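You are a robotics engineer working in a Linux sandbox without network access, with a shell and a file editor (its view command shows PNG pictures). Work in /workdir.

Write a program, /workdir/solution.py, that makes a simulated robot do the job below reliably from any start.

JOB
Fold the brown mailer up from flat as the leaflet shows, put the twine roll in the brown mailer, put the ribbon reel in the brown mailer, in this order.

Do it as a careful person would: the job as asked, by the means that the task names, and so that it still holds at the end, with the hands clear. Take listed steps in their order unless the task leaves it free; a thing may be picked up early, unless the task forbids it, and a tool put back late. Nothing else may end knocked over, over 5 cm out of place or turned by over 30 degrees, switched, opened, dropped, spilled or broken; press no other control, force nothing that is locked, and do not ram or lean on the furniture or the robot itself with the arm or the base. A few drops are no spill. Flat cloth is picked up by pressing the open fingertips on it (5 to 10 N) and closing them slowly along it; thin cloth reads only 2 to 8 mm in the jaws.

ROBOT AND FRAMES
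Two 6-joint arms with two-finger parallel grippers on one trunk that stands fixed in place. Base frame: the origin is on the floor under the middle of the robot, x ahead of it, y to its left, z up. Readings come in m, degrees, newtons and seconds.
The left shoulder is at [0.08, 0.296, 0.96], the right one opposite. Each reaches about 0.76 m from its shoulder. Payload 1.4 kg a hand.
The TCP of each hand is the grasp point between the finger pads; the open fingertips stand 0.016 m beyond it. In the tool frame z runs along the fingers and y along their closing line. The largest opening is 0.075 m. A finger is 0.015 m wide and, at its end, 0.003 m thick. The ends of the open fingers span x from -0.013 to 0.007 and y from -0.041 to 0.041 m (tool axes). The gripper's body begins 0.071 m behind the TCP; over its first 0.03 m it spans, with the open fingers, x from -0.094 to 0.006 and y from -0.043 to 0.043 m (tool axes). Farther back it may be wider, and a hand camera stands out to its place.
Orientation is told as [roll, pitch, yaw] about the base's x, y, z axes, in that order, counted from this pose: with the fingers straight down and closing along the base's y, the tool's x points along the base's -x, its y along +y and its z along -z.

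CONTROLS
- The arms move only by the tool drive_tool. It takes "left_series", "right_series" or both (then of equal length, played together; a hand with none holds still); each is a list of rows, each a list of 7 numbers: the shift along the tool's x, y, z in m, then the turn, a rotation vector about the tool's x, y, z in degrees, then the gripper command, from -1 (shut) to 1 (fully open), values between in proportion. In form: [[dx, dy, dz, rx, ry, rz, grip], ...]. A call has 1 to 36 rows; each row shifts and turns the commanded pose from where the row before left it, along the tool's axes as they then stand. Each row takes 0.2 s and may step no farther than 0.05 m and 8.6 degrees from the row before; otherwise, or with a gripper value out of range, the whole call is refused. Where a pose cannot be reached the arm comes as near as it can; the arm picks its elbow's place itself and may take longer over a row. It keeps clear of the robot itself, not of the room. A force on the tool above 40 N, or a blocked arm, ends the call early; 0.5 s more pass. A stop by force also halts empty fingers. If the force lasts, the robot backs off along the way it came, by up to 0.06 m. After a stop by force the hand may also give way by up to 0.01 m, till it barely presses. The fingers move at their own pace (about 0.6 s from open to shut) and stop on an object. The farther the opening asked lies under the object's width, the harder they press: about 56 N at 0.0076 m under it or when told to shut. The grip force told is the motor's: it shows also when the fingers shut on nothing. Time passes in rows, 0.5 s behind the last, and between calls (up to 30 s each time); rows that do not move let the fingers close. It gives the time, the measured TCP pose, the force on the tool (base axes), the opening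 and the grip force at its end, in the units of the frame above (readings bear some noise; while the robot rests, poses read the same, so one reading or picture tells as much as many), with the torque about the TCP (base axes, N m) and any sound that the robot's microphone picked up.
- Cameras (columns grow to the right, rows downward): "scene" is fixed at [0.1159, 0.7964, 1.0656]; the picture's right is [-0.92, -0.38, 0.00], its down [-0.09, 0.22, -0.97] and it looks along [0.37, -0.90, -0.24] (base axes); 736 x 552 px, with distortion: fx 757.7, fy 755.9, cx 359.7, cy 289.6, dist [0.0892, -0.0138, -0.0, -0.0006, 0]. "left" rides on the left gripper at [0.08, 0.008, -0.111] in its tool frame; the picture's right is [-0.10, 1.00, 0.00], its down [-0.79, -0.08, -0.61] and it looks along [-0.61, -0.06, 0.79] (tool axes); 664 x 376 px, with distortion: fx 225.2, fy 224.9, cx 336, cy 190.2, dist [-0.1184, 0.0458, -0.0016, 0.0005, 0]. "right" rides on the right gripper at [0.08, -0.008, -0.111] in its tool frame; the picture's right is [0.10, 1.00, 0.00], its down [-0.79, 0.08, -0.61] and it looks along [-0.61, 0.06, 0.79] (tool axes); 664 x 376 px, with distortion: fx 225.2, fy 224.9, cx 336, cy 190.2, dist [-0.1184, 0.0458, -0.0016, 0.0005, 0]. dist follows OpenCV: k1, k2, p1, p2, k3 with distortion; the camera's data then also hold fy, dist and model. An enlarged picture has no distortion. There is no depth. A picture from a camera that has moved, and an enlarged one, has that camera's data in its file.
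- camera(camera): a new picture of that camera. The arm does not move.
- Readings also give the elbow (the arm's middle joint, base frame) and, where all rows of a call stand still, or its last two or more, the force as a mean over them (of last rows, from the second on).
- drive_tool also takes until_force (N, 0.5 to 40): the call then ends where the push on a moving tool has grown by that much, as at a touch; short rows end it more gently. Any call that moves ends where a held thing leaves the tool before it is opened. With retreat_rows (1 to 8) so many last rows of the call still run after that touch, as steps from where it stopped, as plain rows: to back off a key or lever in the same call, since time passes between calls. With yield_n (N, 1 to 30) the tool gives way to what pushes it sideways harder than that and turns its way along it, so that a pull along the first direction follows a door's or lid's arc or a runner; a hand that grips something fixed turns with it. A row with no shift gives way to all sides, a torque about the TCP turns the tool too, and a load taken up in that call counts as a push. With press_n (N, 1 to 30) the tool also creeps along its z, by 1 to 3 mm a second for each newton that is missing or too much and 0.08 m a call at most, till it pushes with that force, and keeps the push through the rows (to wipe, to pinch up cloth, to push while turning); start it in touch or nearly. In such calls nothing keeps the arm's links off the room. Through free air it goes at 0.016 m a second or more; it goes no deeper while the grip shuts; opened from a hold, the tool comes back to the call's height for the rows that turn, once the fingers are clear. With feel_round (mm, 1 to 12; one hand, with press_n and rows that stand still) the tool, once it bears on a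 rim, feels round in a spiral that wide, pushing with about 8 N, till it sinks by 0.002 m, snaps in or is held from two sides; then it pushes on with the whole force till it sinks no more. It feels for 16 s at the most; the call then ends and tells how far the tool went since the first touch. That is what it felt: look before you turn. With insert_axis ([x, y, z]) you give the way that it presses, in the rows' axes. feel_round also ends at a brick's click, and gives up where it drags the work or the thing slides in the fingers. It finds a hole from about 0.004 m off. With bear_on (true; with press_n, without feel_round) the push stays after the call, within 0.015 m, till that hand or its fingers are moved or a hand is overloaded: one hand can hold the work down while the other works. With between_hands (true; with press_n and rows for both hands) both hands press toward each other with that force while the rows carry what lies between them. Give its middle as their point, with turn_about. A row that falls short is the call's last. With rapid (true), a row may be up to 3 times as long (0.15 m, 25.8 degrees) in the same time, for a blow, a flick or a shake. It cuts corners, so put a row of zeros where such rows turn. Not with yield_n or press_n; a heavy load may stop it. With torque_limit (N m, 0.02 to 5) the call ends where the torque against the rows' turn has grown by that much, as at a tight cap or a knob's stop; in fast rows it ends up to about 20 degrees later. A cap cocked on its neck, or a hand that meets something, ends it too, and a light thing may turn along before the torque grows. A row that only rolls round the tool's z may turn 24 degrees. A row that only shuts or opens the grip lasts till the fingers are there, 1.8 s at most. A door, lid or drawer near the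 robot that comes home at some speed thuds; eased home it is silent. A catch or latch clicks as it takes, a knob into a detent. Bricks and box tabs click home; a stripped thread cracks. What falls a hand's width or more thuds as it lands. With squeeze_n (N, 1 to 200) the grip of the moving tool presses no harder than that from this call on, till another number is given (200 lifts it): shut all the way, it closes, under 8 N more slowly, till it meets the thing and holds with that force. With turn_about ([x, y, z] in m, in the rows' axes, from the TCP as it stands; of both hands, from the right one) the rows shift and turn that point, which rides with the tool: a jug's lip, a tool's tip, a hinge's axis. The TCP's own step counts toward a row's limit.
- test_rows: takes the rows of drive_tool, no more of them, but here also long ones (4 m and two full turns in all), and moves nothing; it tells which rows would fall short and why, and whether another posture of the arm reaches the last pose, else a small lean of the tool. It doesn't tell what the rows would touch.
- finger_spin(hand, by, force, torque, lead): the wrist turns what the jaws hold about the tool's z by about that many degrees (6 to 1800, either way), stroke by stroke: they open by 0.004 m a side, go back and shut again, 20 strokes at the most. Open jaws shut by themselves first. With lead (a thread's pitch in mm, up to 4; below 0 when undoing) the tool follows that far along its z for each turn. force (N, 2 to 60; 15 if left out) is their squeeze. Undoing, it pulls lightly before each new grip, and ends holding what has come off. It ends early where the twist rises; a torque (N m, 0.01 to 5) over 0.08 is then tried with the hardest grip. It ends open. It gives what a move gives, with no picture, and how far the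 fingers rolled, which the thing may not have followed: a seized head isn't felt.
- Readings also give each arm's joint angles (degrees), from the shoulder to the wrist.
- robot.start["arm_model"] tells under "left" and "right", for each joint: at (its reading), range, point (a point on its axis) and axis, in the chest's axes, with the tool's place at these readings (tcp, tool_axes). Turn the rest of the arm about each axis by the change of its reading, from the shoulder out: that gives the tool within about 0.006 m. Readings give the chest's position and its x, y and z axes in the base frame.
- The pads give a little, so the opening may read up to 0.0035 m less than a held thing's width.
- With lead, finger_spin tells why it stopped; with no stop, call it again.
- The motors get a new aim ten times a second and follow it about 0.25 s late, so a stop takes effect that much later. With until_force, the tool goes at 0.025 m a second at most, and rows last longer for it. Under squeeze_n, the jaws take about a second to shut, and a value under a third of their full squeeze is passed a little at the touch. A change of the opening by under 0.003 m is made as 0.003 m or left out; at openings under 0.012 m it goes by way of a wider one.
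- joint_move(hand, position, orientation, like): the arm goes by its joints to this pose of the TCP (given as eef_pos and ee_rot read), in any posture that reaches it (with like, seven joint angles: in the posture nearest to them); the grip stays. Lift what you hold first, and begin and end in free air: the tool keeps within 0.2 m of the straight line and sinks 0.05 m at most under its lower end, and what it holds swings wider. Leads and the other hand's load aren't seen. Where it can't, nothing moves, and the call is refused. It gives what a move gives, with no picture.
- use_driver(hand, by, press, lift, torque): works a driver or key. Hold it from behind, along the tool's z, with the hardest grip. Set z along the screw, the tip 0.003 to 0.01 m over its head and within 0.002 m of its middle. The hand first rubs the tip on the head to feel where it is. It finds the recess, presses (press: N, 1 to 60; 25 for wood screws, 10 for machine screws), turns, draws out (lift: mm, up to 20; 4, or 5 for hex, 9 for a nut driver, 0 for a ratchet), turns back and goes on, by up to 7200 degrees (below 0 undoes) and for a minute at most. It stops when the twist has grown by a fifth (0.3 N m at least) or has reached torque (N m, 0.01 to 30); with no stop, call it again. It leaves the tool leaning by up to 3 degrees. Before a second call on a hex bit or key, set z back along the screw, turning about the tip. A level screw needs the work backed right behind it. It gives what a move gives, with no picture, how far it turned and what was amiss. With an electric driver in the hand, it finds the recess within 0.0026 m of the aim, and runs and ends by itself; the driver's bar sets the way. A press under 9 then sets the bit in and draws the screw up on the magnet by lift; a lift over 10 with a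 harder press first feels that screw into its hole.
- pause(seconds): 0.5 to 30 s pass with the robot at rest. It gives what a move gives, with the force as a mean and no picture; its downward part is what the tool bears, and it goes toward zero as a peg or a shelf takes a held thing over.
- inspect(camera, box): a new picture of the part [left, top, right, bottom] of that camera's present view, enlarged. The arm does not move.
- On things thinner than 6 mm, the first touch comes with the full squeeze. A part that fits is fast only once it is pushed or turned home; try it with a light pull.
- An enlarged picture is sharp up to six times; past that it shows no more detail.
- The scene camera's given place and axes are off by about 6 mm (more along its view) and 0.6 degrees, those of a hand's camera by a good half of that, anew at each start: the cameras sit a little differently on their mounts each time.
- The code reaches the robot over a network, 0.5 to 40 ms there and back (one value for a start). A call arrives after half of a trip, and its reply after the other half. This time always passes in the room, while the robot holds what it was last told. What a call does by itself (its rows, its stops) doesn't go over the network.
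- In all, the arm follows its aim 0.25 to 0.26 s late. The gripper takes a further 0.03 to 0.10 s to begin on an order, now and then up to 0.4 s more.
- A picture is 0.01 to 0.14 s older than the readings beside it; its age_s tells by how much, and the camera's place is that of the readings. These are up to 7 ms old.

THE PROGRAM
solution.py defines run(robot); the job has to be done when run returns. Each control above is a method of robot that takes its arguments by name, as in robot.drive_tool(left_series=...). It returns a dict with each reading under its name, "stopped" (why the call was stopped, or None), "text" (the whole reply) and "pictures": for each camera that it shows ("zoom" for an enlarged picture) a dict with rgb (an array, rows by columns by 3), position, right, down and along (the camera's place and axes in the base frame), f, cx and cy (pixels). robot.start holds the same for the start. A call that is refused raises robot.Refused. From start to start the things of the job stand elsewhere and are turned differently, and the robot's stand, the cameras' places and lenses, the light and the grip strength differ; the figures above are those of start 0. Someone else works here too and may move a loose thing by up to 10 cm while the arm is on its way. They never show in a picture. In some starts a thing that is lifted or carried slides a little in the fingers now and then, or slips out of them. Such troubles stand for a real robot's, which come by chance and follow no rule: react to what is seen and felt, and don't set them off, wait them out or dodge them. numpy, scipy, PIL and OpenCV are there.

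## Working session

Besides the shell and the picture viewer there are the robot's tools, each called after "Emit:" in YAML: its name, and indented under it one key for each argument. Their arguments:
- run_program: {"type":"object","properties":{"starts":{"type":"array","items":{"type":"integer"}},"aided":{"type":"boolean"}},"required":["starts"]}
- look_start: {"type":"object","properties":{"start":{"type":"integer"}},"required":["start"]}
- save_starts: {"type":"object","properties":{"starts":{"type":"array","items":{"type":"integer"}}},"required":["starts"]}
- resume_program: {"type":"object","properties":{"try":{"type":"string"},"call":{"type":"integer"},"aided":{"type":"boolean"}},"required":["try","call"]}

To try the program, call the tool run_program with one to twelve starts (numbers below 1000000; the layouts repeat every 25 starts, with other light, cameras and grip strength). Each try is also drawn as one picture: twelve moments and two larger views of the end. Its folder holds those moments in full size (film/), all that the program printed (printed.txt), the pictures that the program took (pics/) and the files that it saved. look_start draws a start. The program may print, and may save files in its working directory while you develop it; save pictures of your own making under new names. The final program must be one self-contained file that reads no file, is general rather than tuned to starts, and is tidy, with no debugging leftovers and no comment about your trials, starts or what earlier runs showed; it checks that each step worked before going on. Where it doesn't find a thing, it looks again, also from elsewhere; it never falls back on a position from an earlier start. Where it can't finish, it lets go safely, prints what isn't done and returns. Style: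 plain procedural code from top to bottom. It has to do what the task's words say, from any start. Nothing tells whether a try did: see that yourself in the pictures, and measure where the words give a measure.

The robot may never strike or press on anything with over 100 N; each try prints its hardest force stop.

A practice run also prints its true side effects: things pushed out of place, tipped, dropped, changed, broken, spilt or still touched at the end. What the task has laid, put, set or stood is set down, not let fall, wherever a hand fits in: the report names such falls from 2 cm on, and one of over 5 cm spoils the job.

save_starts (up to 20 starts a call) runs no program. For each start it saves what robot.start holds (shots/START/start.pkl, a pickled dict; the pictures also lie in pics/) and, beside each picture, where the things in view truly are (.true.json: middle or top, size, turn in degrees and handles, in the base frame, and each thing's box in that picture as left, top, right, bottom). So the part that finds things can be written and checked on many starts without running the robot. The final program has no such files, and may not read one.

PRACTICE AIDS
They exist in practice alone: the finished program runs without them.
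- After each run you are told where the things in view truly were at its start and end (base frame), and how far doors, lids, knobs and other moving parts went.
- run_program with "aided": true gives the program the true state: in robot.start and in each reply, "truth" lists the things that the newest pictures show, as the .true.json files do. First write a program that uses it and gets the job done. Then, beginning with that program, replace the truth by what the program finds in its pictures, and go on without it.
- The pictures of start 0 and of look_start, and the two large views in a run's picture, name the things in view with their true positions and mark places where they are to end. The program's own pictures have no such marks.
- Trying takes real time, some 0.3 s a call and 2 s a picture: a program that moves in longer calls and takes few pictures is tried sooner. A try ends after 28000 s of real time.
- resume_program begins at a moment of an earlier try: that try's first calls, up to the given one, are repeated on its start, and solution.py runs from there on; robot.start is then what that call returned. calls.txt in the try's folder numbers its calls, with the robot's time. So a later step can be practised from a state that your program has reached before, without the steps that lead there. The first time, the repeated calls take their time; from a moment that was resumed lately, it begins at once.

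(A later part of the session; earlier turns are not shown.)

```bash
cd /workdir && cat > tmp/lg.sh <<'EOF'
#!/bin/bash
# lg.sh RUN FROM TO "starts" [exclude regex] [width]
for s in $4; do echo "=== $s"; sed -n "/MARK $2/,/MARK $3/p" runs/$1_start$s/log.txt | grep -v "^found\|^misfit\|MARK\|${5:-XXXX}" | sed 's/np.float64//; s/ t0//; s/|  |/|/; s/stopped in row//; s/the held thing left the tool.*/HELD/; s/  */ /g' | cut -c1-${6:-110} ; done
EOF
chmod +x tmp/lg.sh; tmp/lg.sh 054 station turned "2 3 4 11 12 17 21 22 24" "SEE\|swing\|hold\|press\|let go\|^cracked\|around\|under\|^ajar\|aside\|sight\|gripped\|grasp" 70
```

```text
=== 2
 over | F136 lfe-3 rfe-3 | r:[-20,29,27] f[-6,-6,7]
raised | F82 lfe-1 rfe-1 | r:[-25,-69,58] f[-1,1,-2]
 top 66.4 53.2 | tuck40 | M[4,0,0] y0 l:[3,18,-2] f[1,-3,17]
 over | B127 lid-9 | l:[1,31,35] f[5,-8,10]
raised | B73 lid-1 | M[3,-3,-1] y1 l:[-2,-67,58] f[0,1,-2]
pinched 2.5 | F90 B70 | M[1,-2,0] y0 r:[60,-1,31] f[-1,-1,2]
dragged 2.5 | F88 B67 | M[2,16,0] y0 r:[61,11,31] f[1,3,3]
pinched 2.5 | F90 | M[1,-2,0] y0 r:[30,-3,28] f[2,-3,1]
dragged 2.5 | M[3,5,0] y-1 r:[30,0,28] f[0,-1,2]
=== 3
 over | F136 lfe-3 rfe-3 | l:[22,27,26] f[-5,-4,4]
raised | F82 lfe-1 rfe-1 | l:[21,-70,57] f[0,0,-2]
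 top 69.0 60.0 | tuck43 | r:[0,25,-3] f[6,1,17]
 over | B128 lid-11 | r:[-1,33,40] f[1,-6,8]
raised | B74 lid-0 | M[-1,-4,-1] y-1 r:[-2,-68,57] f[1,1,-6]
pinched 2.5 | F90 B70 | M[-1,-2,-1] y0 l:[29,-3,28] f[3,-2,1]
dragged 2.5 | M[-1,2,-1] y-0 l:[28,-1,28] f[0,1,1]
pinched 2.5 | F90 B68 | l:[-31,-2,26] f[0,-3,1]
dragged 2.2 | M[-2,7,0] y3 l:[-31,2,27] f[-1,-2,0]
=== 4
 over | F136 lfe-2 rfe-2 | r:[-24,30,29] f[3,-3,5]
raised | F82 | M[4,1,-1] y0 r:[-22,-70,56] f[3,1,0]
 top 66.7 53.3 | tuck14 | M[5,1,0] y1 l:[1,25,-4] f[1,-3,15]
 top 64.8 46.3 | tuck48 | M[5,-5,0] y0 l:[0,19,-5] f[-5,1,15]
 over | B127 lid-12 | l:[1,34,38] f[-1,-5,10]
raised | B74 lid-0 tuck20 | M[5,-4,-1] y0 l:[0,-70,57] f[6,2,0]
pinched 2.4 | F90 B70 | r:[-30,1,30] f[-1,-2,2]
dragged 2.4 | M[2,3,0] y-0 r:[-29,1,30] f[1,-1,1]
pinched 2.4 | F90 B68 | r:[28,0,32] f[1,-3,3]
dragged 2.4 | M[3,7,0] y-1 r:[32,4,33] f[2,-2,1]
=== 11
 over | F135 lfe-2 rfe-2 | l:[23,30,29] f[2,-6,2]
raised | F81 | l:[22,-71,55] f[-1,0,-3]
 top 62.8 43.5 | tuck6 | M[-2,2,0] y-0 r:[1,23,-3] f[2,0,15]
 top 63.3 50.0 | tuck39 | M[-1,-5,0] y0 r:[0,18,-2] f[3,0,14]
 over | B128 lid-14 tuck16 | r:[1,32,41] f[4,-5,6]
raised | B74 lid-3 | r:[0,-70,58] f[3,1,-5]
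pinched 2.5 | F90 B71 | M[0,-3,0] y0 l:[-30,-2,28] f[-4,3,1]
dragged 2.5 | B68 | M[-2,5,0] y0 l:[-31,3,28] f[0,2,1]
pinched 2.2 | F90 | M[-2,-3,0] y1 l:[30,-2,28] f[-1,-2,2]
dragged 2.2 | B67 | M[-1,3,0] y-0 l:[31,2,28] f[0,1,1]
=== 12
 over | F136 lfe-2 rfe-2 | r:[-25,31,28] f[-3,-5,6]
raised | F82 | r:[-23,-69,55] f[0,1,-4]
 top 66.8 57.7 | tuck42 | M[2,-2,0] y1 l:[1,23,-2] f[1,-2,14]
 over | B128 lid-10 | l:[1,33,41] f[2,-5,9]
raised | F76 B74 lid0 tuck17 | l:[1,-70,57] f[3,2,1]
pinched 2.3 | F90 B70 | M[2,-3,-1] y1 r:[-29,-2,28] f[-3,-2,1]
dragged 2.3 | B69 | M[3,4,-1] y1 r:[-29,3,28] f[1,1,1]
pinched 2.6 | F90 | M[-1,-3,-1] y0 r:[28,-2,29] f[-1,-1,2]
dragged 2.6 | B67 | M[1,5,0] y1 r:[31,4,30] f[0,0,2]
=== 17
 over | F135 | r:[-24,27,27] f[1,-4,7]
raised | F81 | r:[-22,-71,56] f[6,2,-3]
 top 69.1 56.0 | tuck17 | M[1,-2,0] y0 l:[1,25,-3] f[3,-4,19]
 over | B130 lid-15 tuck10 | l:[1,33,38] f[0,-6,10]
raised | B75 lid-4 tuck13 | l:[3,-70,57] f[2,2,-2]
pinched 2.8 | F90 B70 | M[2,-3,0] y-0 r:[29,-2,28] f[-4,-4,1]
dragged 2.8 | M[3,3,0] y-0 r:[30,1,29] f[-1,2,2]
pinched 2.5 | F90 B68 | r:[29,-1,30] f[2,-2,2]
dragged 2.5 | M[1,5,0] y-0 r:[29,2,30] f[1,0,1]
=== 21
 over | F135 | l:[23,30,28] f[0,-4,5]
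raised | F81 | M[-2,0,-1] y-0 l:[20,-69,57] f[-6,-1,-4]
 top 66.9 47.0 | tuck12 | M[-3,1,0] y-1 r:[-1,25,-4] f[5,2,16]
 top 61.9 50.1 | tuck52 | M[-2,-2,0] y-1 r:[0,17,-2] f[0,-3,16]
 over | B127 lid-14 tuck20 | r:[-1,26,34] f[0,-8,8]
raised | B74 lid-1 tuck17 | M[-2,-6,-1] y-0 r:[-1,-70,57] f[-1,2,-2]
pinched 2.2 | F90 B70 | M[-5,0,-1] y-1 l:[-31,0,25] f[0,0,1]
dragged 2.2 | M[-4,3,0] y-0 l:[-31,1,25] f[1,6,-2]
pinched 2.5 | F90 B67 | M[-2,-2,0] y0 l:[31,-2,28] f[-1,-3,2]
dragged 2.5 | l:[31,0,29] f[-1,-1,1]
=== 22
 over | F135 | l:[23,30,28] f[-5,-3,4]
raised | F81 | M[-3,1,-1] y-0 l:[22,-69,57] f[-5,2,-4]
 top 66.2 52.0 | tuck15 | M[-3,2,0] y-1 r:[-3,24,-3] f[-4,-4,18]
 top 63.1 51.3 | tuck56 | M[-3,1,0] y-0 r:[0,20,-2] f[4,-1,15]
 over | B127 lid-14 | M[-3,-3,-1] y-0 r:[-2,31,37] f[1,-5,9]
raised | F74 B74 lid-1 | r:[-2,-70,57] f[1,1,-3]
pinched 2.5 | F90 B70 | M[-3,-1,0] y0 l:[-31,0,27] f[-2,1,1]
dragged 2.5 | M[-4,7,0] y0 l:[-30,4,26] f[1,3,0]
pinched 2.5 | F90 B68 | M[-2,-4,0] y0 l:[32,-3,29] f[-2,-3,0]
dragged 2.5 | M[-3,3,0] y-0 l:[31,2,30] f[-2,-2,0]
=== 24
 over | F135 lfe-2 rfe-2 | l:[23,27,28] f[0,-5,5]
raised | F82 | l:[21,-68,56] f[-1,2,-3]
 top 66.6 55.4 | tuck21 | M[-6,1,0] y-1 r:[-2,21,-3] f[1,-3,19]
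 top 62.9 50.0 | tuck57 | M[-4,-1,0] y-0 r:[0,20,-3] f[-2,-3,18]
 over | B130 lid-19 tuck25 | r:[3,33,38] f[-1,-6,9]
raised | B75 lid-3 | M[-5,-3,-1] y-1 r:[-2,-70,56] f[-1,3,-3]
pinched 2.4 | F90 B71 | M[0,-3,0] y-0 l:[-32,-1,29] f[2,-2,0]
dragged 2.4 | F88 | M[-3,10,0] y-1 l:[-30,8,29] f[0,2,2]
pinched 2.4 | F90 B70 | M[-3,-6,0] y-0 l:[30,-2,30] f[0,-3,1]
dragged 2.4 | M[-3,-1,-1] y-1 l:[31,1,30] f[-1,-2,1]
```

```bash
cd /workdir && tmp/lg.sh 054 ears XX "3 12" "XXXX" 120 | awk '/===/{n=0} n++<58'
```

```text
=== 3
 SEE31 left [458, -13] -90 d[-2,1,-2] y0.3 297 0.97 F115/76 tuck20 B69 lid-3 ri14 li13
 on ears w2.7 | lbe84 | M[3,0,0] y-0 l:[-10,1,23] f[1,-1,0]
clamp w2.7 | F93 B71 lbe87 | M[5,-2,0] y2 l:[-9,3,2] f[0,0,19]
 SEE32 right [457, -20] -87 d[1,0,-1] y0.6 216 0.98 F92 tuck24 B73 lid-5 ri15 li13
 ear 108 | rbe113 | r:[18,-70,27] f[3,-2,3]
 ear 130 short 1 | rbe132 | r:[29,-59,31] f[-1,-1,0]
right back ear | rbe78 | r:[29,-163,52] f[0,1,-3]
 ear 108 | rfe82 | r:[-21,-88,24] f[0,-11,5]
 ear 124 short 45 | M[-2,1,-1] y0 r:[-21,-87,24] f[1,-11,4]
 ear 134 short 43 | rfe84 | r:[-21,-85,24] f[1,-12,4]
 ear 144 short 35 | rfe93 | M[-3,1,-1] y0 r:[-21,-81,24] f[1,-11,3]
right front ear | B72 rfe103 | M[-7,-2,0] y-1 r:[-33,-164,53] f[-6,3,0]
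 SEE33 right [455, -14] -87 d[2,0,-1] y0.9 226 1.01 F96/93 tuck24 B74 lid-5 ri15 li13
 (-101, 2.5) w36 [-100. 5.] | M[-2,0,-1] y0 
 (-96, 24) w36 [-95. 25.] | ro6 rt4 ri19 | M[-2,0,0] y0 
 (-76, 32) w30 [-78. 32.] | ro11 rt7 ri24 | 
 deep w24.5 r60.5 x0.0 | rfe100 ro26 rt3 ri16 | M[-2,1,0] y0 
 deep w14.0 r55.3 x-4.0 | rfe94 ro28 | M[-2,1,1] y0 t1 
 deep w14.0 r55.0 x-5.0 | 
 clamped w2.5 r52.1 | ro31 rt6 ri3 | r:[4,-43,31] f[0,-2,0]
 rolled w2.5 | ro13 rt91 | M[-2,1,-1] y0 r:[4,-49,14] f[-2,-2,4]
top | ro10 rt51 ri14 | r:[3,-67,81] f[-1,0,-2]
 SEE34 right [455, -13] -87 d[0,-1,-1] y0.5 220 1.01 F102/93 tuck23 B73 lid-2 ri13 li13 ro10 rt52
 (-52, 3) w75 [-48. 8.] | ro13 | 
 (-46, 15) w75 [-43. 18.] | ro23 | 
 (-36, 28) w75 [-36. 29.] | ro35 | M[0,1,1] y-1 t1 
 (-22, 37) w75 [-21. 41.] | ro60 | 
 (-2, 39) w75 [-2. 44.] | rbe92 ro89 | M[0,1,0] y-1 t1 
 (-2, 38) w52 [-1. 40.] | rt48 | 
 (-2, 37) w45 [-2. 35.] | rbe94 rt62 ri24 | 
 (-2, 36) w36 [-2. 41.] | rbe97 rt67 ri37 | 
 (-2, 34) w27 [ 0. 44.] | rfe95 rt60 ri69 | 
CUT 4 (right hand): HELD
CUT 5 (left hand): the arm was blocked; the commanded pose []
 (-2, 24) w26 [-2. 37.] | lfe83 rfe94 rbe92 rt53 ri92 | M[0,6,1] y-1 t2 
CUT 3 (right hand): HELD
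CUT 5 (left hand): the arm was blocked; the commanded pose []
 (-2, 14) w26 [-2. 37.] | F90 B74 rbe89 | M[-1,8,1] y-1 t2 
 (-2, 14) w19 [ 1. 32.] | F82 lfe81 rfe90 rt49 ri107 | M[-3,5,0] y0 
 down 4 w18.7 | r:[3,8,35] f[-2,0,12]
 down 10 w16.5 | ri112 | M[-3,5,0] y1 r:[2,8,33] f[-3,0,17]
 down 18 w9.7 | B76 rt53 ri122 | r:[-1,6,29] f[-2,-2,21]
closed True | rbe78 ro52 rt47 ri66 | M[-1,4,-1] y0 
 SEE35 right [459, -14] -85 d[3,0,-1] y0.6 195 0.99 F107/82 tuck22 B75 lid0 ri45/66 li13 ro52 rt56/47
 SEE36 right [459, -14] -85 d[2,0,-1] y0.6 199 1.01 F112/82 tuck21 B75 lid0 ri46/66 li13 ro52 rt58/47
 (-52, 3) w74 [-48. 7.] | M[-2,0,-1] y-1 
 (-46, 15) w74 [-41. 19.] | 
 (-36, 28) w74 [-29. 35.] | 
 (-22, 37) w74 [-16. 43.] | rbe83 ro69 | 
 (-2, 39) w74 [-1. 42.] | rbe90 ro90 | M[-2,0,-1] y-1 
 (-2, 38) w52 [ 0. 41.] | rfe92 | M[-3,-2,-1] y-2 
 (-2, 37) w46 [-6. 29.] | rbe84 ro73 | 
CUT 5 (right hand): HELD
 (-2, 36) w34 [-0. 38.] | B77 rbe102 ro86 rt22 ri96 | M[-3,-2,0] y-2 
CUT 3 (right hand): HELD
CUT 5 (left hand): the arm was blocked; the commanded pose []
 (-2, 34) w31 [-1. 41.] | lbe89 rbe88 rt31 ri98 | M[-4,3,1] y-3 t2 
=== 12
 SEE26 left [465, 11] -90 d[-3,1,0] y-0.2 304 0.99 F113/76 tuck17 B68 lid-1 ri18 li16
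 on ears w2.6 | lbe86 | M[4,1,-1] y0 l:[-9,5,24] f[0,0,0]
clamp w2.1 | F89 lfe84 lbe89 | M[5,-1,-1] y1 l:[-8,7,6] f[1,-1,21]
 SEE27 right [460, 3] -89 d[2,-3,-2] y0.1 205 0.92 F89 tuck23 B69 lid-6 ri19 li16
 ear 108 | rbe107 | M[-2,3,-1] y-0 r:[18,-72,24] f[-6,-1,4]
 ear 130 short 0 | rbe126 | M[-1,3,-1] y-0 r:[31,-60,32] f[-1,-1,1]
right back ear | rbe74 | r:[29,-164,52] f[-5,2,1]
 ear 108 | rfe123 | M[-1,4,-1] y1 r:[-20,-75,26] f[2,-2,-1]
 ear 124 short 7 | rfe148 | r:[-25,-65,24] f[1,-1,1]
 ear 131 short -2 | rfe160 | r:[-28,-60,23] f[-3,-1,2]
right front ear | rfe96 | r:[-30,-164,52] f[-1,1,-3]
 SEE28 right [460, 3] -88 d[1,-4,-2] y-0.3 228 0.94 F93/89 tuck28 B68 lid-4 ri18 li16
 (-101, 2.5) w37 [-101. 4.] | M[-1,4,-1] y0 
 (-96, 24) w37 [-96. 24.] | ro6 rt3 ri22 | 
 (-76, 32) w31 [-79. 29.] | ro10 rt6 ri28 | M[-1,4,0] y0 
 deep w25.2 r63.0 x0.0 | ro23 ri26 | M[-2,4,-1] y0 
 deep w14.0 r57.0 x-4.0 | ro29 rt3 ri20 | M[-2,4,0] y0 
 deep w14.0 r56.6 x-6.4 | M[-2,4,-1] y0 
 clamped w2.6 r52.9 | ri9 | r:[6,-47,26] f[-1,-3,2]
 rolled w2.6 | ro5 rt89 ri14 | M[-3,5,-1] y0 r:[6,-51,8] f[-3,-3,3]
top | ro8 rt50 ri17 | r:[5,-68,79] f[0,1,-2]
 SEE29 right [461, 4] -88 d[2,-4,-1] y-0.0 209 0.93 F98/89 tuck30 B68 lid-5 ri16 li16 ro8 rt52/50
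 (-52, 3) w75 [-49. 5.] | ro11 | M[-2,4,-1] y0 
 (-46, 15) w75 [-44. 15.] | ro24 | M[-2,4,0] y0 
 (-36, 28) w75 [-36. 26.] | ro38 | 
 (-22, 37) w75 [-21. 39.] | rbe76 ro62 | 
 (-2, 39) w75 [-2. 42.] | rbe90 ro88 | 
 (-2, 38) w52 [-1. 40.] | rbe95 ro90 rt46 | 
 (-2, 37) w45 [-2. 33.] | rbe90 ro87 rt60 ri26 | M[-2,4,-1] y0 
 (-2, 36) w33 [-1. 37.] | rbe96 ro90 rt62 ri50 | 
 (-2, 34) w26 [-1. 41.] | rt54 ri78 | 
 (-2, 24) w26 [-0. 38.] | rt51 ri86 | 
CUT 3 (right hand): HELD
 (-2, 14) w23 [-1. 38.] | lfe83 rbe90 rt44 ri101 | M[-1,7,1] y0 t1 
 (-2, 14) w20 [-2. 35.] | lbe87 rt39 ri110 | M[-1,7,-1] y0 
 down 4 w21.1 | r:[2,8,38] f[-4,-2,15]
 down 10 w20.8 | r:[1,7,37] f[-4,-2,21]
 down 18 w20.3 | rt37 ri112 | r:[-4,4,30] f[-4,-2,26]
closed False | lfe81 rbe74 ro51 rt47 ri64 | M[-1,7,0] y1 
 SEE30 right [465, 2] -87 d[2,-4,-1] y-0.4 189 0.87 F104/89 tuck33 B68 lid-6 ri46/64 li16 ro51 rt57/47
 SEE31 right [465, 2] -87 d[3,-3,-1] y-0.4 190 0.88 F110/89 tuck34 B68 lid-6 ri47/64 li16 ro51 rt58/47
 (-52, 3) w75 [-50. 6.] | M[-3,3,-1] y0 
 (-46, 15) w75 [-39. 21.] | 
 (-36, 28) w75 [-28. 34.] | 
 (-22, 37) w75 [-17. 44.] | rbe80 ro69 | M[-3,3,0] y0 
 (-2, 39) w75 [-0. 41.] | rbe90 ro88 | M[-3,3,-1] y0 
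 (-2, 38) w52 [-1. 38.] | rt46 | 
 (-2, 37) w45 [-5. 31.] | rbe85 ro79 | 
 (-2, 36) w35 [-1. 35.] | rbe94 ro86 rt36 ri83 | 
 (-2, 34) w25 [-0. 37.] | rbe89 ro88 rt48 ri94 | 
 (-2, 24) w27 [ 0. 25.] | rt42 ri107 | 
 (-2, 14) w27 [-0. 25.] | rt39 ri109 | 
 (-2, 14) w26 [-1. 25.] | ri111 | 
 down 4 w26.8 | r:[-5,12,28] f[-2,1,9]
 down 10 w26.5 | rt38 | r:[-6,11,27] f[-3,2,15]
 down 18 w26.0 | r:[-8,9,25] f[-2,0,22]
closed False | rbe74 ro51 rt46 ri66 | M[-3,3,0] y0 
```

```bash
cd /workdir && ls && wc -l src/*.py
```

```text
dev
mk.sh
pics
runs
shots
solution.py
src
src_052
start0
tmp
  242 src/a_core.py
  313 src/b_vis.py
  103 src/c_cal.py
  167 src/c_find.py
  494 src/d_fold.py
  234 src/e_job.py
   99 src/x_dbg.py
 1652 total
```

```bash
cd /workdir && cat src/a_core.py src/x_dbg.py
```

```text
import cv2
import numpy as np
from scipy.optimize import least_squares
from scipy.spatial.transform import Rotation

TABLE = 0.74
HANDS = ('left', 'right')
SIDE = {'left': -1, 'right': 1}
OTHER = {'left': 'right', 'right': 'left'}
DOWN = np.diag([-1., 1., -1.])
JOINTS = [0, 1, 3, 4, 5, 6]
STIFFNESS = np.array([80., 80., 80., 10., 10., 10.])
S = {}


class Stuck(Exception):
    """A step did not work, however often it was tried."""


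# ---------------------------------------------------------------- geometry

def A(*v):
    return np.array(v, float)


def rot(x=0., y=0., z=0.):
    return cv2.Rodrigues(np.radians(A(x, y, z)))[0]


def rotvec(R):
    return np.degrees(Rotation.from_matrix(R).as_rotvec())


def wrap(a):
    return (a + 180) % 360 - 180


def sin(a):
    return np.sin(np.radians(a))


def cos(a):
    return np.cos(np.radians(a))


def unit(v):
    return v / (np.linalg.norm(v, axis=-1, keepdims=True) + 1e-12)


def flat_pose(x, y, yaw):
    return rot(z=yaw), A(x, y, TABLE)


def yaw_of(X):
    return np.degrees(np.arctan2(X[0][1, 0], X[0][0, 0]))


def stance(az=0., tilt=0., lean=0., flip=False):
    """Tool axes: closing along the y of a frame turned by az, fingers tilted toward that y,
    wrist leaning to the camera's side, which is that frame's -x (+x if flipped)."""
    return rot(z=az) @ rot(x=tilt) @ rot(z=180 * flip) @ rot(y=-lean) @ DOWN


# ---------------------------------------------------------------- arms

def setup(robot):
    start = robot.start
    S.clear()
    S.update(robot=robot, last=start, arm={}, cmd={}, grip={}, offset={}, mount={}, cast={}, unsure=set(HANDS),
             folds={}, at={}, pin=None, clicks=0)
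    C, c = np.array(start['chest axes']).T, np.array(start['chest position'])
    for h in HANDS:
        m = start['arm_model'][h]
        S['arm'][h] = dict(at=np.array(m['at'])[JOINTS], range=np.array(m['range'])[JOINTS],
                           point=np.array(m['point'])[JOINTS] @ C.T + c,
                           axis=unit(np.array(m['axis'])[JOINTS] @ C.T), p=C @ m['tcp'] + c,
                           R=Rotation.from_matrix(C @ np.array(m['tool_axes']).T).as_matrix())
        S['cmd'][h] = reading(h)
        S['grip'][h] = min(width(h), 75.)
        S['offset'][h], S['mount'][h] = np.zeros(6), np.zeros(6)
    S['mount']['scene'] = np.zeros(6)


def reading(h):
    turn = Rotation.from_euler('xyz', S['last'][h + '_ee_rot'], degrees=True).as_matrix()
    return np.array(S['last'][h + '_eef_pos']), turn @ DOWN


def joints(h):
    return np.array(S['last'][h + '_joint angles'])[JOINTS]


def width(h):
    return S['last'][h + '_width'] * 1000


def forward(h, q):
    """TCP place and axes, and each joint's point and axis."""
    m = S['arm'][h]
    R, t, points, axes = np.eye(3), np.zeros(3), [], []
    for a, p, d in zip(m['axis'], m['point'], np.radians(q - m['at'])):
        points.append(R @ p + t)
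        axes.append(R @ a)
        Q = cv2.Rodrigues(a * d)[0]
        t, R = t + R @ (p - Q @ p), R @ Q
    return R @ m['p'] + t, R @ m['R'], np.array(points), np.array(axes)


def inverse(h, p, R):
    """Joint angles for a pose, and the degrees left to the nearest limit."""
    m, s = S['arm'][h], SIDE[h]
    d = p - m['point'][0]
    q = A(s * np.degrees(np.arctan2(d[1], d[0])), 40, 90, 50, 90, 0)
    D = forward(h, q)[1].T @ R
    q[5] = s * np.degrees(np.arctan2(D[1, 0] - D[0, 1], D[0, 0] + D[1, 1]))
    for _ in range(40):
        P, Q, points, axes = forward(h, q)
        e = np.r_[p - P, 0.2 * cv2.Rodrigues(R @ Q.T)[0].ravel()]
        if np.linalg.norm(e) < 1e-4:
            break
        J = np.vstack([np.cross(axes, P - points).T, 0.2 * axes.T])
        step = np.degrees(J.T @ np.linalg.solve(J @ J.T + 1e-4 * np.eye(6), e))
        q += step * min(1, 25 / np.abs(step).max())
    q = wrap(q)
    off_trunk = min((p + R @ A(0.1, 0, -0.12))[0] - 0.14, points[4, 0] - 0.16)
    spare = min(np.minimum(q - m['range'][:, 0], m['range'][:, 1] - q).min(), q[2] - 30, 500 * off_trunk)
    return q, spare if np.linalg.norm(e) < 1e-3 else -99


def shifted(h, q, pose, dq):
    """The pose, reached at joint angles q, after they have changed by dq."""
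    (p0, R0), (p1, R1) = forward(h, q)[:2], forward(h, q + dq)[:2]
    return pose[0] + p1 - p0, R1 @ R0.T @ pose[1]


def true_pose(h):
    return shifted(h, joints(h), reading(h), S['offset'][h])


def command(h, p, R, push=None, at=None):
    """What to order so that the TCP truly stands at (p, R) while pushing with a force at a point."""
    q = inverse(h, p, R)[0]
    dq = -S['offset'][h]
    if push is not None:
        points, axes = forward(h, q)[2:]
        dq = dq + np.degrees(np.cross(axes, at - points) @ push / STIFFNESS)
    return shifted(h, q, (p, R), dq)


def rows_for(h, way, step, turn):
    (p, R), rows = S['cmd'][h], []
    for q, Q, opening in way:
        spin = rotvec(R.T @ Q)
        n = int(max(1, np.ceil(np.linalg.norm(q - p) / step - 1e-6), np.ceil(np.linalg.norm(spin) / turn)))
        for grip in np.linspace(S['grip'][h], S['grip'][h] if opening is None else opening, n + 1)[1:]:
            rows.append([float(x) for x in (*(R.T @ (q - p) / n), *(spin / n), grip / 37.5 - 1)])
            R = R @ rot(*(spin / n))
        p, R, S['grip'][h] = q, Q, grip
    S['cmd'][h] = p, R
    return rows


def drive(ways, step=0.03, turn=8, still=0, **options):
    """Run the hands through their waypoints (place, axes, opening in mm). False if cut short."""
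    series = {h: rows_for(h, way, step, turn) for h, way in ways.items()}
    n = max(len(rows) for rows in series.values()) + still
    for h, rows in series.items():
        rows += [[0, 0, 0, 0, 0, 0, float(S['grip'][h] / 37.5 - 1)]] * (n - len(rows))
    for i in range(0, n, 36):
        reply = S['robot'].drive_tool(**{h + '_series': rows[i:i + 36] for h, rows in series.items()}, **options)
        S['last'] = reply
        S['clicks'] += any('heard' in line and 'click' in line for line in reply['text'].split('\n'))
        if reply['stopped'] or 'short by' in reply['text']:
            print('CUT', str(reply['stopped'])[:70], [l[55:170] for l in reply['text'].split('\n') if 'short' in l])  # DEV
            if S.get('loud'): print(reply['text'])  # DEV
            for h in HANDS if reply['stopped'] else series:
                S['cmd'][h] = reading(h)
                S['unsure'].add(h)
            if reply['stopped'] and S['pin'] and S['pin'][0] not in series:
                go(*S['pin'])
            return False
    return True


def go(h, *way, **options):
    return drive({h: way}, **options)


def set_grip(h, opening, **options):
    return go(h, (*S['cmd'][h], opening), **options)


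def jump(h, p, R):
    """A move by the joints, which also makes the commanded pose known again."""
    angles = Rotation.from_matrix(R @ DOWN).as_euler('xyz', degrees=True)
    try:
        S['last'] = S['robot'].joint_move(hand=h, position=[float(x) for x in p],
                                          orientation=[float(x) for x in angles])
    except S['robot'].Refused as e:
        print('REFUSED', e)  # DEV
        return False
    S['cmd'][h] = np.array(p), R
    S['unsure'].discard(h)
    return True


def swing(h, p, R, opening=None):
    """Waypoints through free air on which the joints turn evenly."""
    p0, R0 = S['cmd'][h]
    q0, q1 = inverse(h, p0, R0)[0], inverse(h, p, R)[0]
    n = int(max(np.abs(q1 - q0).max() / 6, np.linalg.norm(p - p0) / 0.035)) + 1
    way = [(p0 + (p - p0) * k / n, forward(h, q0 + (q1 - q0) * k / n)[1], opening) for k in range(1, n)]
    return way + [(p, R, opening)]


def home(h):
    return A(0.33, -0.33 * SIDE[h], 0.97), DOWN


def approach(h, waypoint, height=0.88):
    """Through free air to a waypoint, keeping the TCP above a height until right over it."""
    p, R, opening = waypoint
    p0, R0 = S['cmd'][h]
    over = A(*p[:2], max(height, p[2]))
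    if np.linalg.norm((p - p0)[:2]) > 0.03 or np.linalg.norm(rotvec(R0.T @ R)) > 20 or h in S['unsure']:
        if p0[2] < height - 0.002:
            go(h, (A(*p0[:2], height), R0, None), step=0.045)
        go(h, *swing(h, over, R, opening), step=0.04)
        if h in S['unsure']:
            jump(h, over, R)
    return go(h, waypoint, step=0.04)


def retire(h):
    p, R = S['cmd'][h]
    if np.linalg.norm(p - home(h)[0]) < 0.001 and h not in S['unsure']:
        return
    if p[2] < 0.85:
        go(h, (A(p[0], p[1], 0.86), R, None), step=0.045)
    go(h, *swing(h, *home(h), 0), step=0.045)
    if h in S['unsure']:
        jump(h, *home(h))

import pickle, os, time
np.set_printoptions(precision=2,suppress=True,linewidth=170)
def bright(pic,k=1):
    im=pic['rgb'].astype(float); g=np.log(0.45)/np.log(max(im.mean(),10)/255); im=(255*(im/255)**min(g,1)).astype(np.uint8)
    return cv2.resize(im[:,:,::-1],None,fx=k,fy=k)
def draw(pic,X=None,ang={},k=1,edges=True):
    im=bright(pic,k)
    if 'robot' in pic:
        cs,_=cv2.findContours(cv2.resize(pic['robot'],None,fx=k,fy=k).astype(np.uint8),cv2.RETR_LIST,cv2.CHAIN_APPROX_NONE); cv2.drawContours(im,cs,-1,(0,200,0),1)
    if X is None: return im
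    T=panels(X,ang)
    for n,p in BLANK.items():
        R,t=T[n]
        for l in p['loops']:
            l=(l[:,None]+(np.roll(l,-1,0)-l)[:,None]*np.arange(6)[None,:,None]/6).reshape(-1,3)
            P=l@R.T+t; ok=in_view(pic,P,-30); q=np.round(((project(pic,P)+.5)*k-.5)*8).astype(np.int32)
            for i in range(len(q)):
                if ok[i] and ok[i-1]: cv2.line(im,tuple(map(int,q[i])),tuple(map(int,q[i-1])),(255,255,0),1,cv2.LINE_AA,3)
    if edges:
        for e in find_edges(pic,T,3)[1]: cv2.circle(im,(int((e[0]+.5)*k),int((e[1]+.5)*k)),1,(0,0,255),-1)
    return im
def mont(ims,cols=3,w=640,labels=None,path='/workdir/tmp/m1.png'):
    ims=[cv2.resize(i,(w,int(i.shape[0]*w/i.shape[1])),interpolation=cv2.INTER_AREA) for i in ims]; h=max(i.shape[0] for i in ims)
    out=np.zeros((h*((len(ims)+cols-1)//cols),w*cols,3),np.uint8)
    for k,i in enumerate(ims):
        if labels: cv2.putText(i,str(labels[k]),(4,16),0,.55,(0,255,255),2)
        out[k//cols*h:k//cols*h+i.shape[0],k%cols*w:k%cols*w+w]=i
    cv2.imwrite(path,out)
class Fake:
    def __init__(s,start): s.start=start
def shot(s):
    import json,glob
    st=pickle.load(open(f'/workdir/shots/{s}/start.pkl','rb')); setup(Fake(st)); T={}
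    for f in glob.glob(f'/workdir/shots/{s}/pics/*.true.json'):
        for t in json.load(open(f))['things']: T[t['name']]=t
    return st,T
SH={'front':'F','back':'B','lid':'lid','tuck':'tuck'}
TN={'front':'front wall','back':'back wall','lid':'lid','tuck':'tuck flap'}
for _h in HANDS:
    for _a,_b,_c in (('front ear','front ear','fe'),('back ear','back ear','be'),('wing','lid wing','w'),('outer','outer wall','o'),('top','wall top','t'),('inner','inner wall','i')):
        TN[_h+' '+_a]=_h+' '+_b; SH[_h+' '+_a]=_h[0]+_c
def truth():
    T={t['name']:t for t in (S['last'].get('truth') or [])}
    if S.get('truth'): T={t['name']:t for t in S['truth']}; S['last']['truth']=S['truth']; S['truth']=None
    return T
def tfolds():
    T=truth(); return {k:T['brown mailer '+n]['now'] for k,n in TN.items() if 'brown mailer '+n in T}
def tX():
    m=truth().get('brown mailer')
    if not m: return None
    R,t=flat_pose(*m['centre'][:2],m['yaw'])
    if 'gauge' not in S: Q=S['X'][0]@R.T; S['gauge']=(Q,S['X'][1]-Q@t)
    Q,d=S['gauge']; return Q@R,Q@t+d
def rep(tag,h=None,F=None,tip=(-4,0,16)):
    f=tfolds(); P=S.setdefault('shown',{}); s=' '.join(f'{SH[k]}{v:.0f}' for k,v in f.items() if abs(v-P.get(k,0))>1.4); P.update({k:v for k,v in f.items() if abs(v-P.get(k,0))>1.4}); e=ms=''
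    if h: F=F or S['X']; e=f" {h[0]}:{np.round(tip_place(h,F,tip)).astype(int).tolist()} f{np.round(F[0].T@S['last'][h+'_ft_force']).astype(int).tolist()}".replace(', ',',')
    X=tX()
    if X:
        m=truth()['brown mailer']; d=np.round(S['X'][0].T@(X[1]-S['X'][1])*1000+[0,0,(m['centre'][2]-.7415)*1000]).astype(int); dy=wrap(yaw_of(X)-yaw_of(S['X']))
        if np.abs(d).max()>1 or abs(dy)>1.2 or m['tilt']: ms=f"M{d.tolist()} y{dy:.0f} t{m['tilt']}".replace(', ',',')
    if ms==S.get('ms'): ms=''
    else: S['ms']=ms
    snd=[l[:80] for l in S['last']['text'].split('\n') if 'sound' in l or 'heard' in l]
    print(tag,'|',s,'|',ms,e,*snd)
def keep(pic):
    S['n']=S.get('n',0)+1
    pickle.dump((dict({k:v for k,v in pic.items() if k not in ('red','yellow','light','warm','card','robot')}),tX(),tfolds(),{k:S[k] for k in ('arm','offset','mount','cast','X','folds')}),open(f"v{S['n']:03d}.pkl",'wb'))
def cheat(cam):
    pic=look(cam); S['folds'].update(tfolds()); X=tX()
    F=fit([pic],X,S['folds'],{k:2 for k,v in S['folds'].items() if v>3},(4,4,1,.3,.3,2),(6,4,3,3))
    S['X']=flat_pose(*F['X'][1][:2],yaw_of(F['X'])); keep(pic)
    print('  seen',cam,S['X'][1][:2]*1000,round(yaw_of(S['X']),1),'vs truth',(F['X'][1]-X[1])*1000,round(wrap(yaw_of(F['X'])-yaw_of(X)),1),F['hits'],round(F['share'],2))
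class Count:
    def __init__(s,r,n=0): s.r=r; s.n=n; s.start=r.start; s.Refused=r.Refused
    def __getattr__(s,k):
        def f(**kw):
            out=getattr(s.r,k)(**kw); s.n+=1; return out
        return f
def mark(name):
    print('== MARK',name,'call',S['robot'].n,'t',S['last']['time_s'])
    pickle.dump(({k:v for k,v in S.items() if k not in ('robot','truth')},S['robot'].n),open(f'{name}.pkl','wb'))
def restore(robot,run,name):
    import glob
    D,n=pickle.load(open(glob.glob(f'/workdir/runs/{run}*/{name}.pkl')[0],'rb')); S.update(D); S['robot']=Count(robot,n)

def titem(name):
    t=truth().get(name)
    if not t or 'gauge' not in S: return ''
    Q,d=S['gauge']; return f"true{np.round((Q@A(*t['centre'])+d-[0,0,TABLE])*1000).astype(int).tolist()} tilt{t.get('tilt')}"
def told(pic,F):
    keep(pic); X=tX(); f=tfolds()
    e=f"d{np.round(F['X'][0].T@(F['X'][1]-X[1])*1000).astype(int).tolist()} y{wrap(yaw_of(F['X'])-yaw_of(X)):.1f}".replace(', ',',') if X else ''
    print(f"  SEE{S['n']}",pic['camera'],np.round(F['X'][1][:2]*1000).astype(int).tolist(),round(yaw_of(F['X'])),e,F['hits'],round(F['share'],2),' '.join(f"{SH[k]}{F['folds'][k]:.0f}"+(f"/{f[k]:.0f}" if k in f and abs(f[k]-F['folds'][k])>2.5 else '') for k in F['doubt']))
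import builtins,sys
def print(*a,**k):
    if os.environ.get('OFFLINE') or os.getcwd()=='/workdir': return builtins.print(*a,**k)
    with open('log.txt','a') as f: builtins.print(*a,**k,file=f)
    if str(a[0]).startswith(('Stopped','The mailer')): builtins.print(*a,**k)
```

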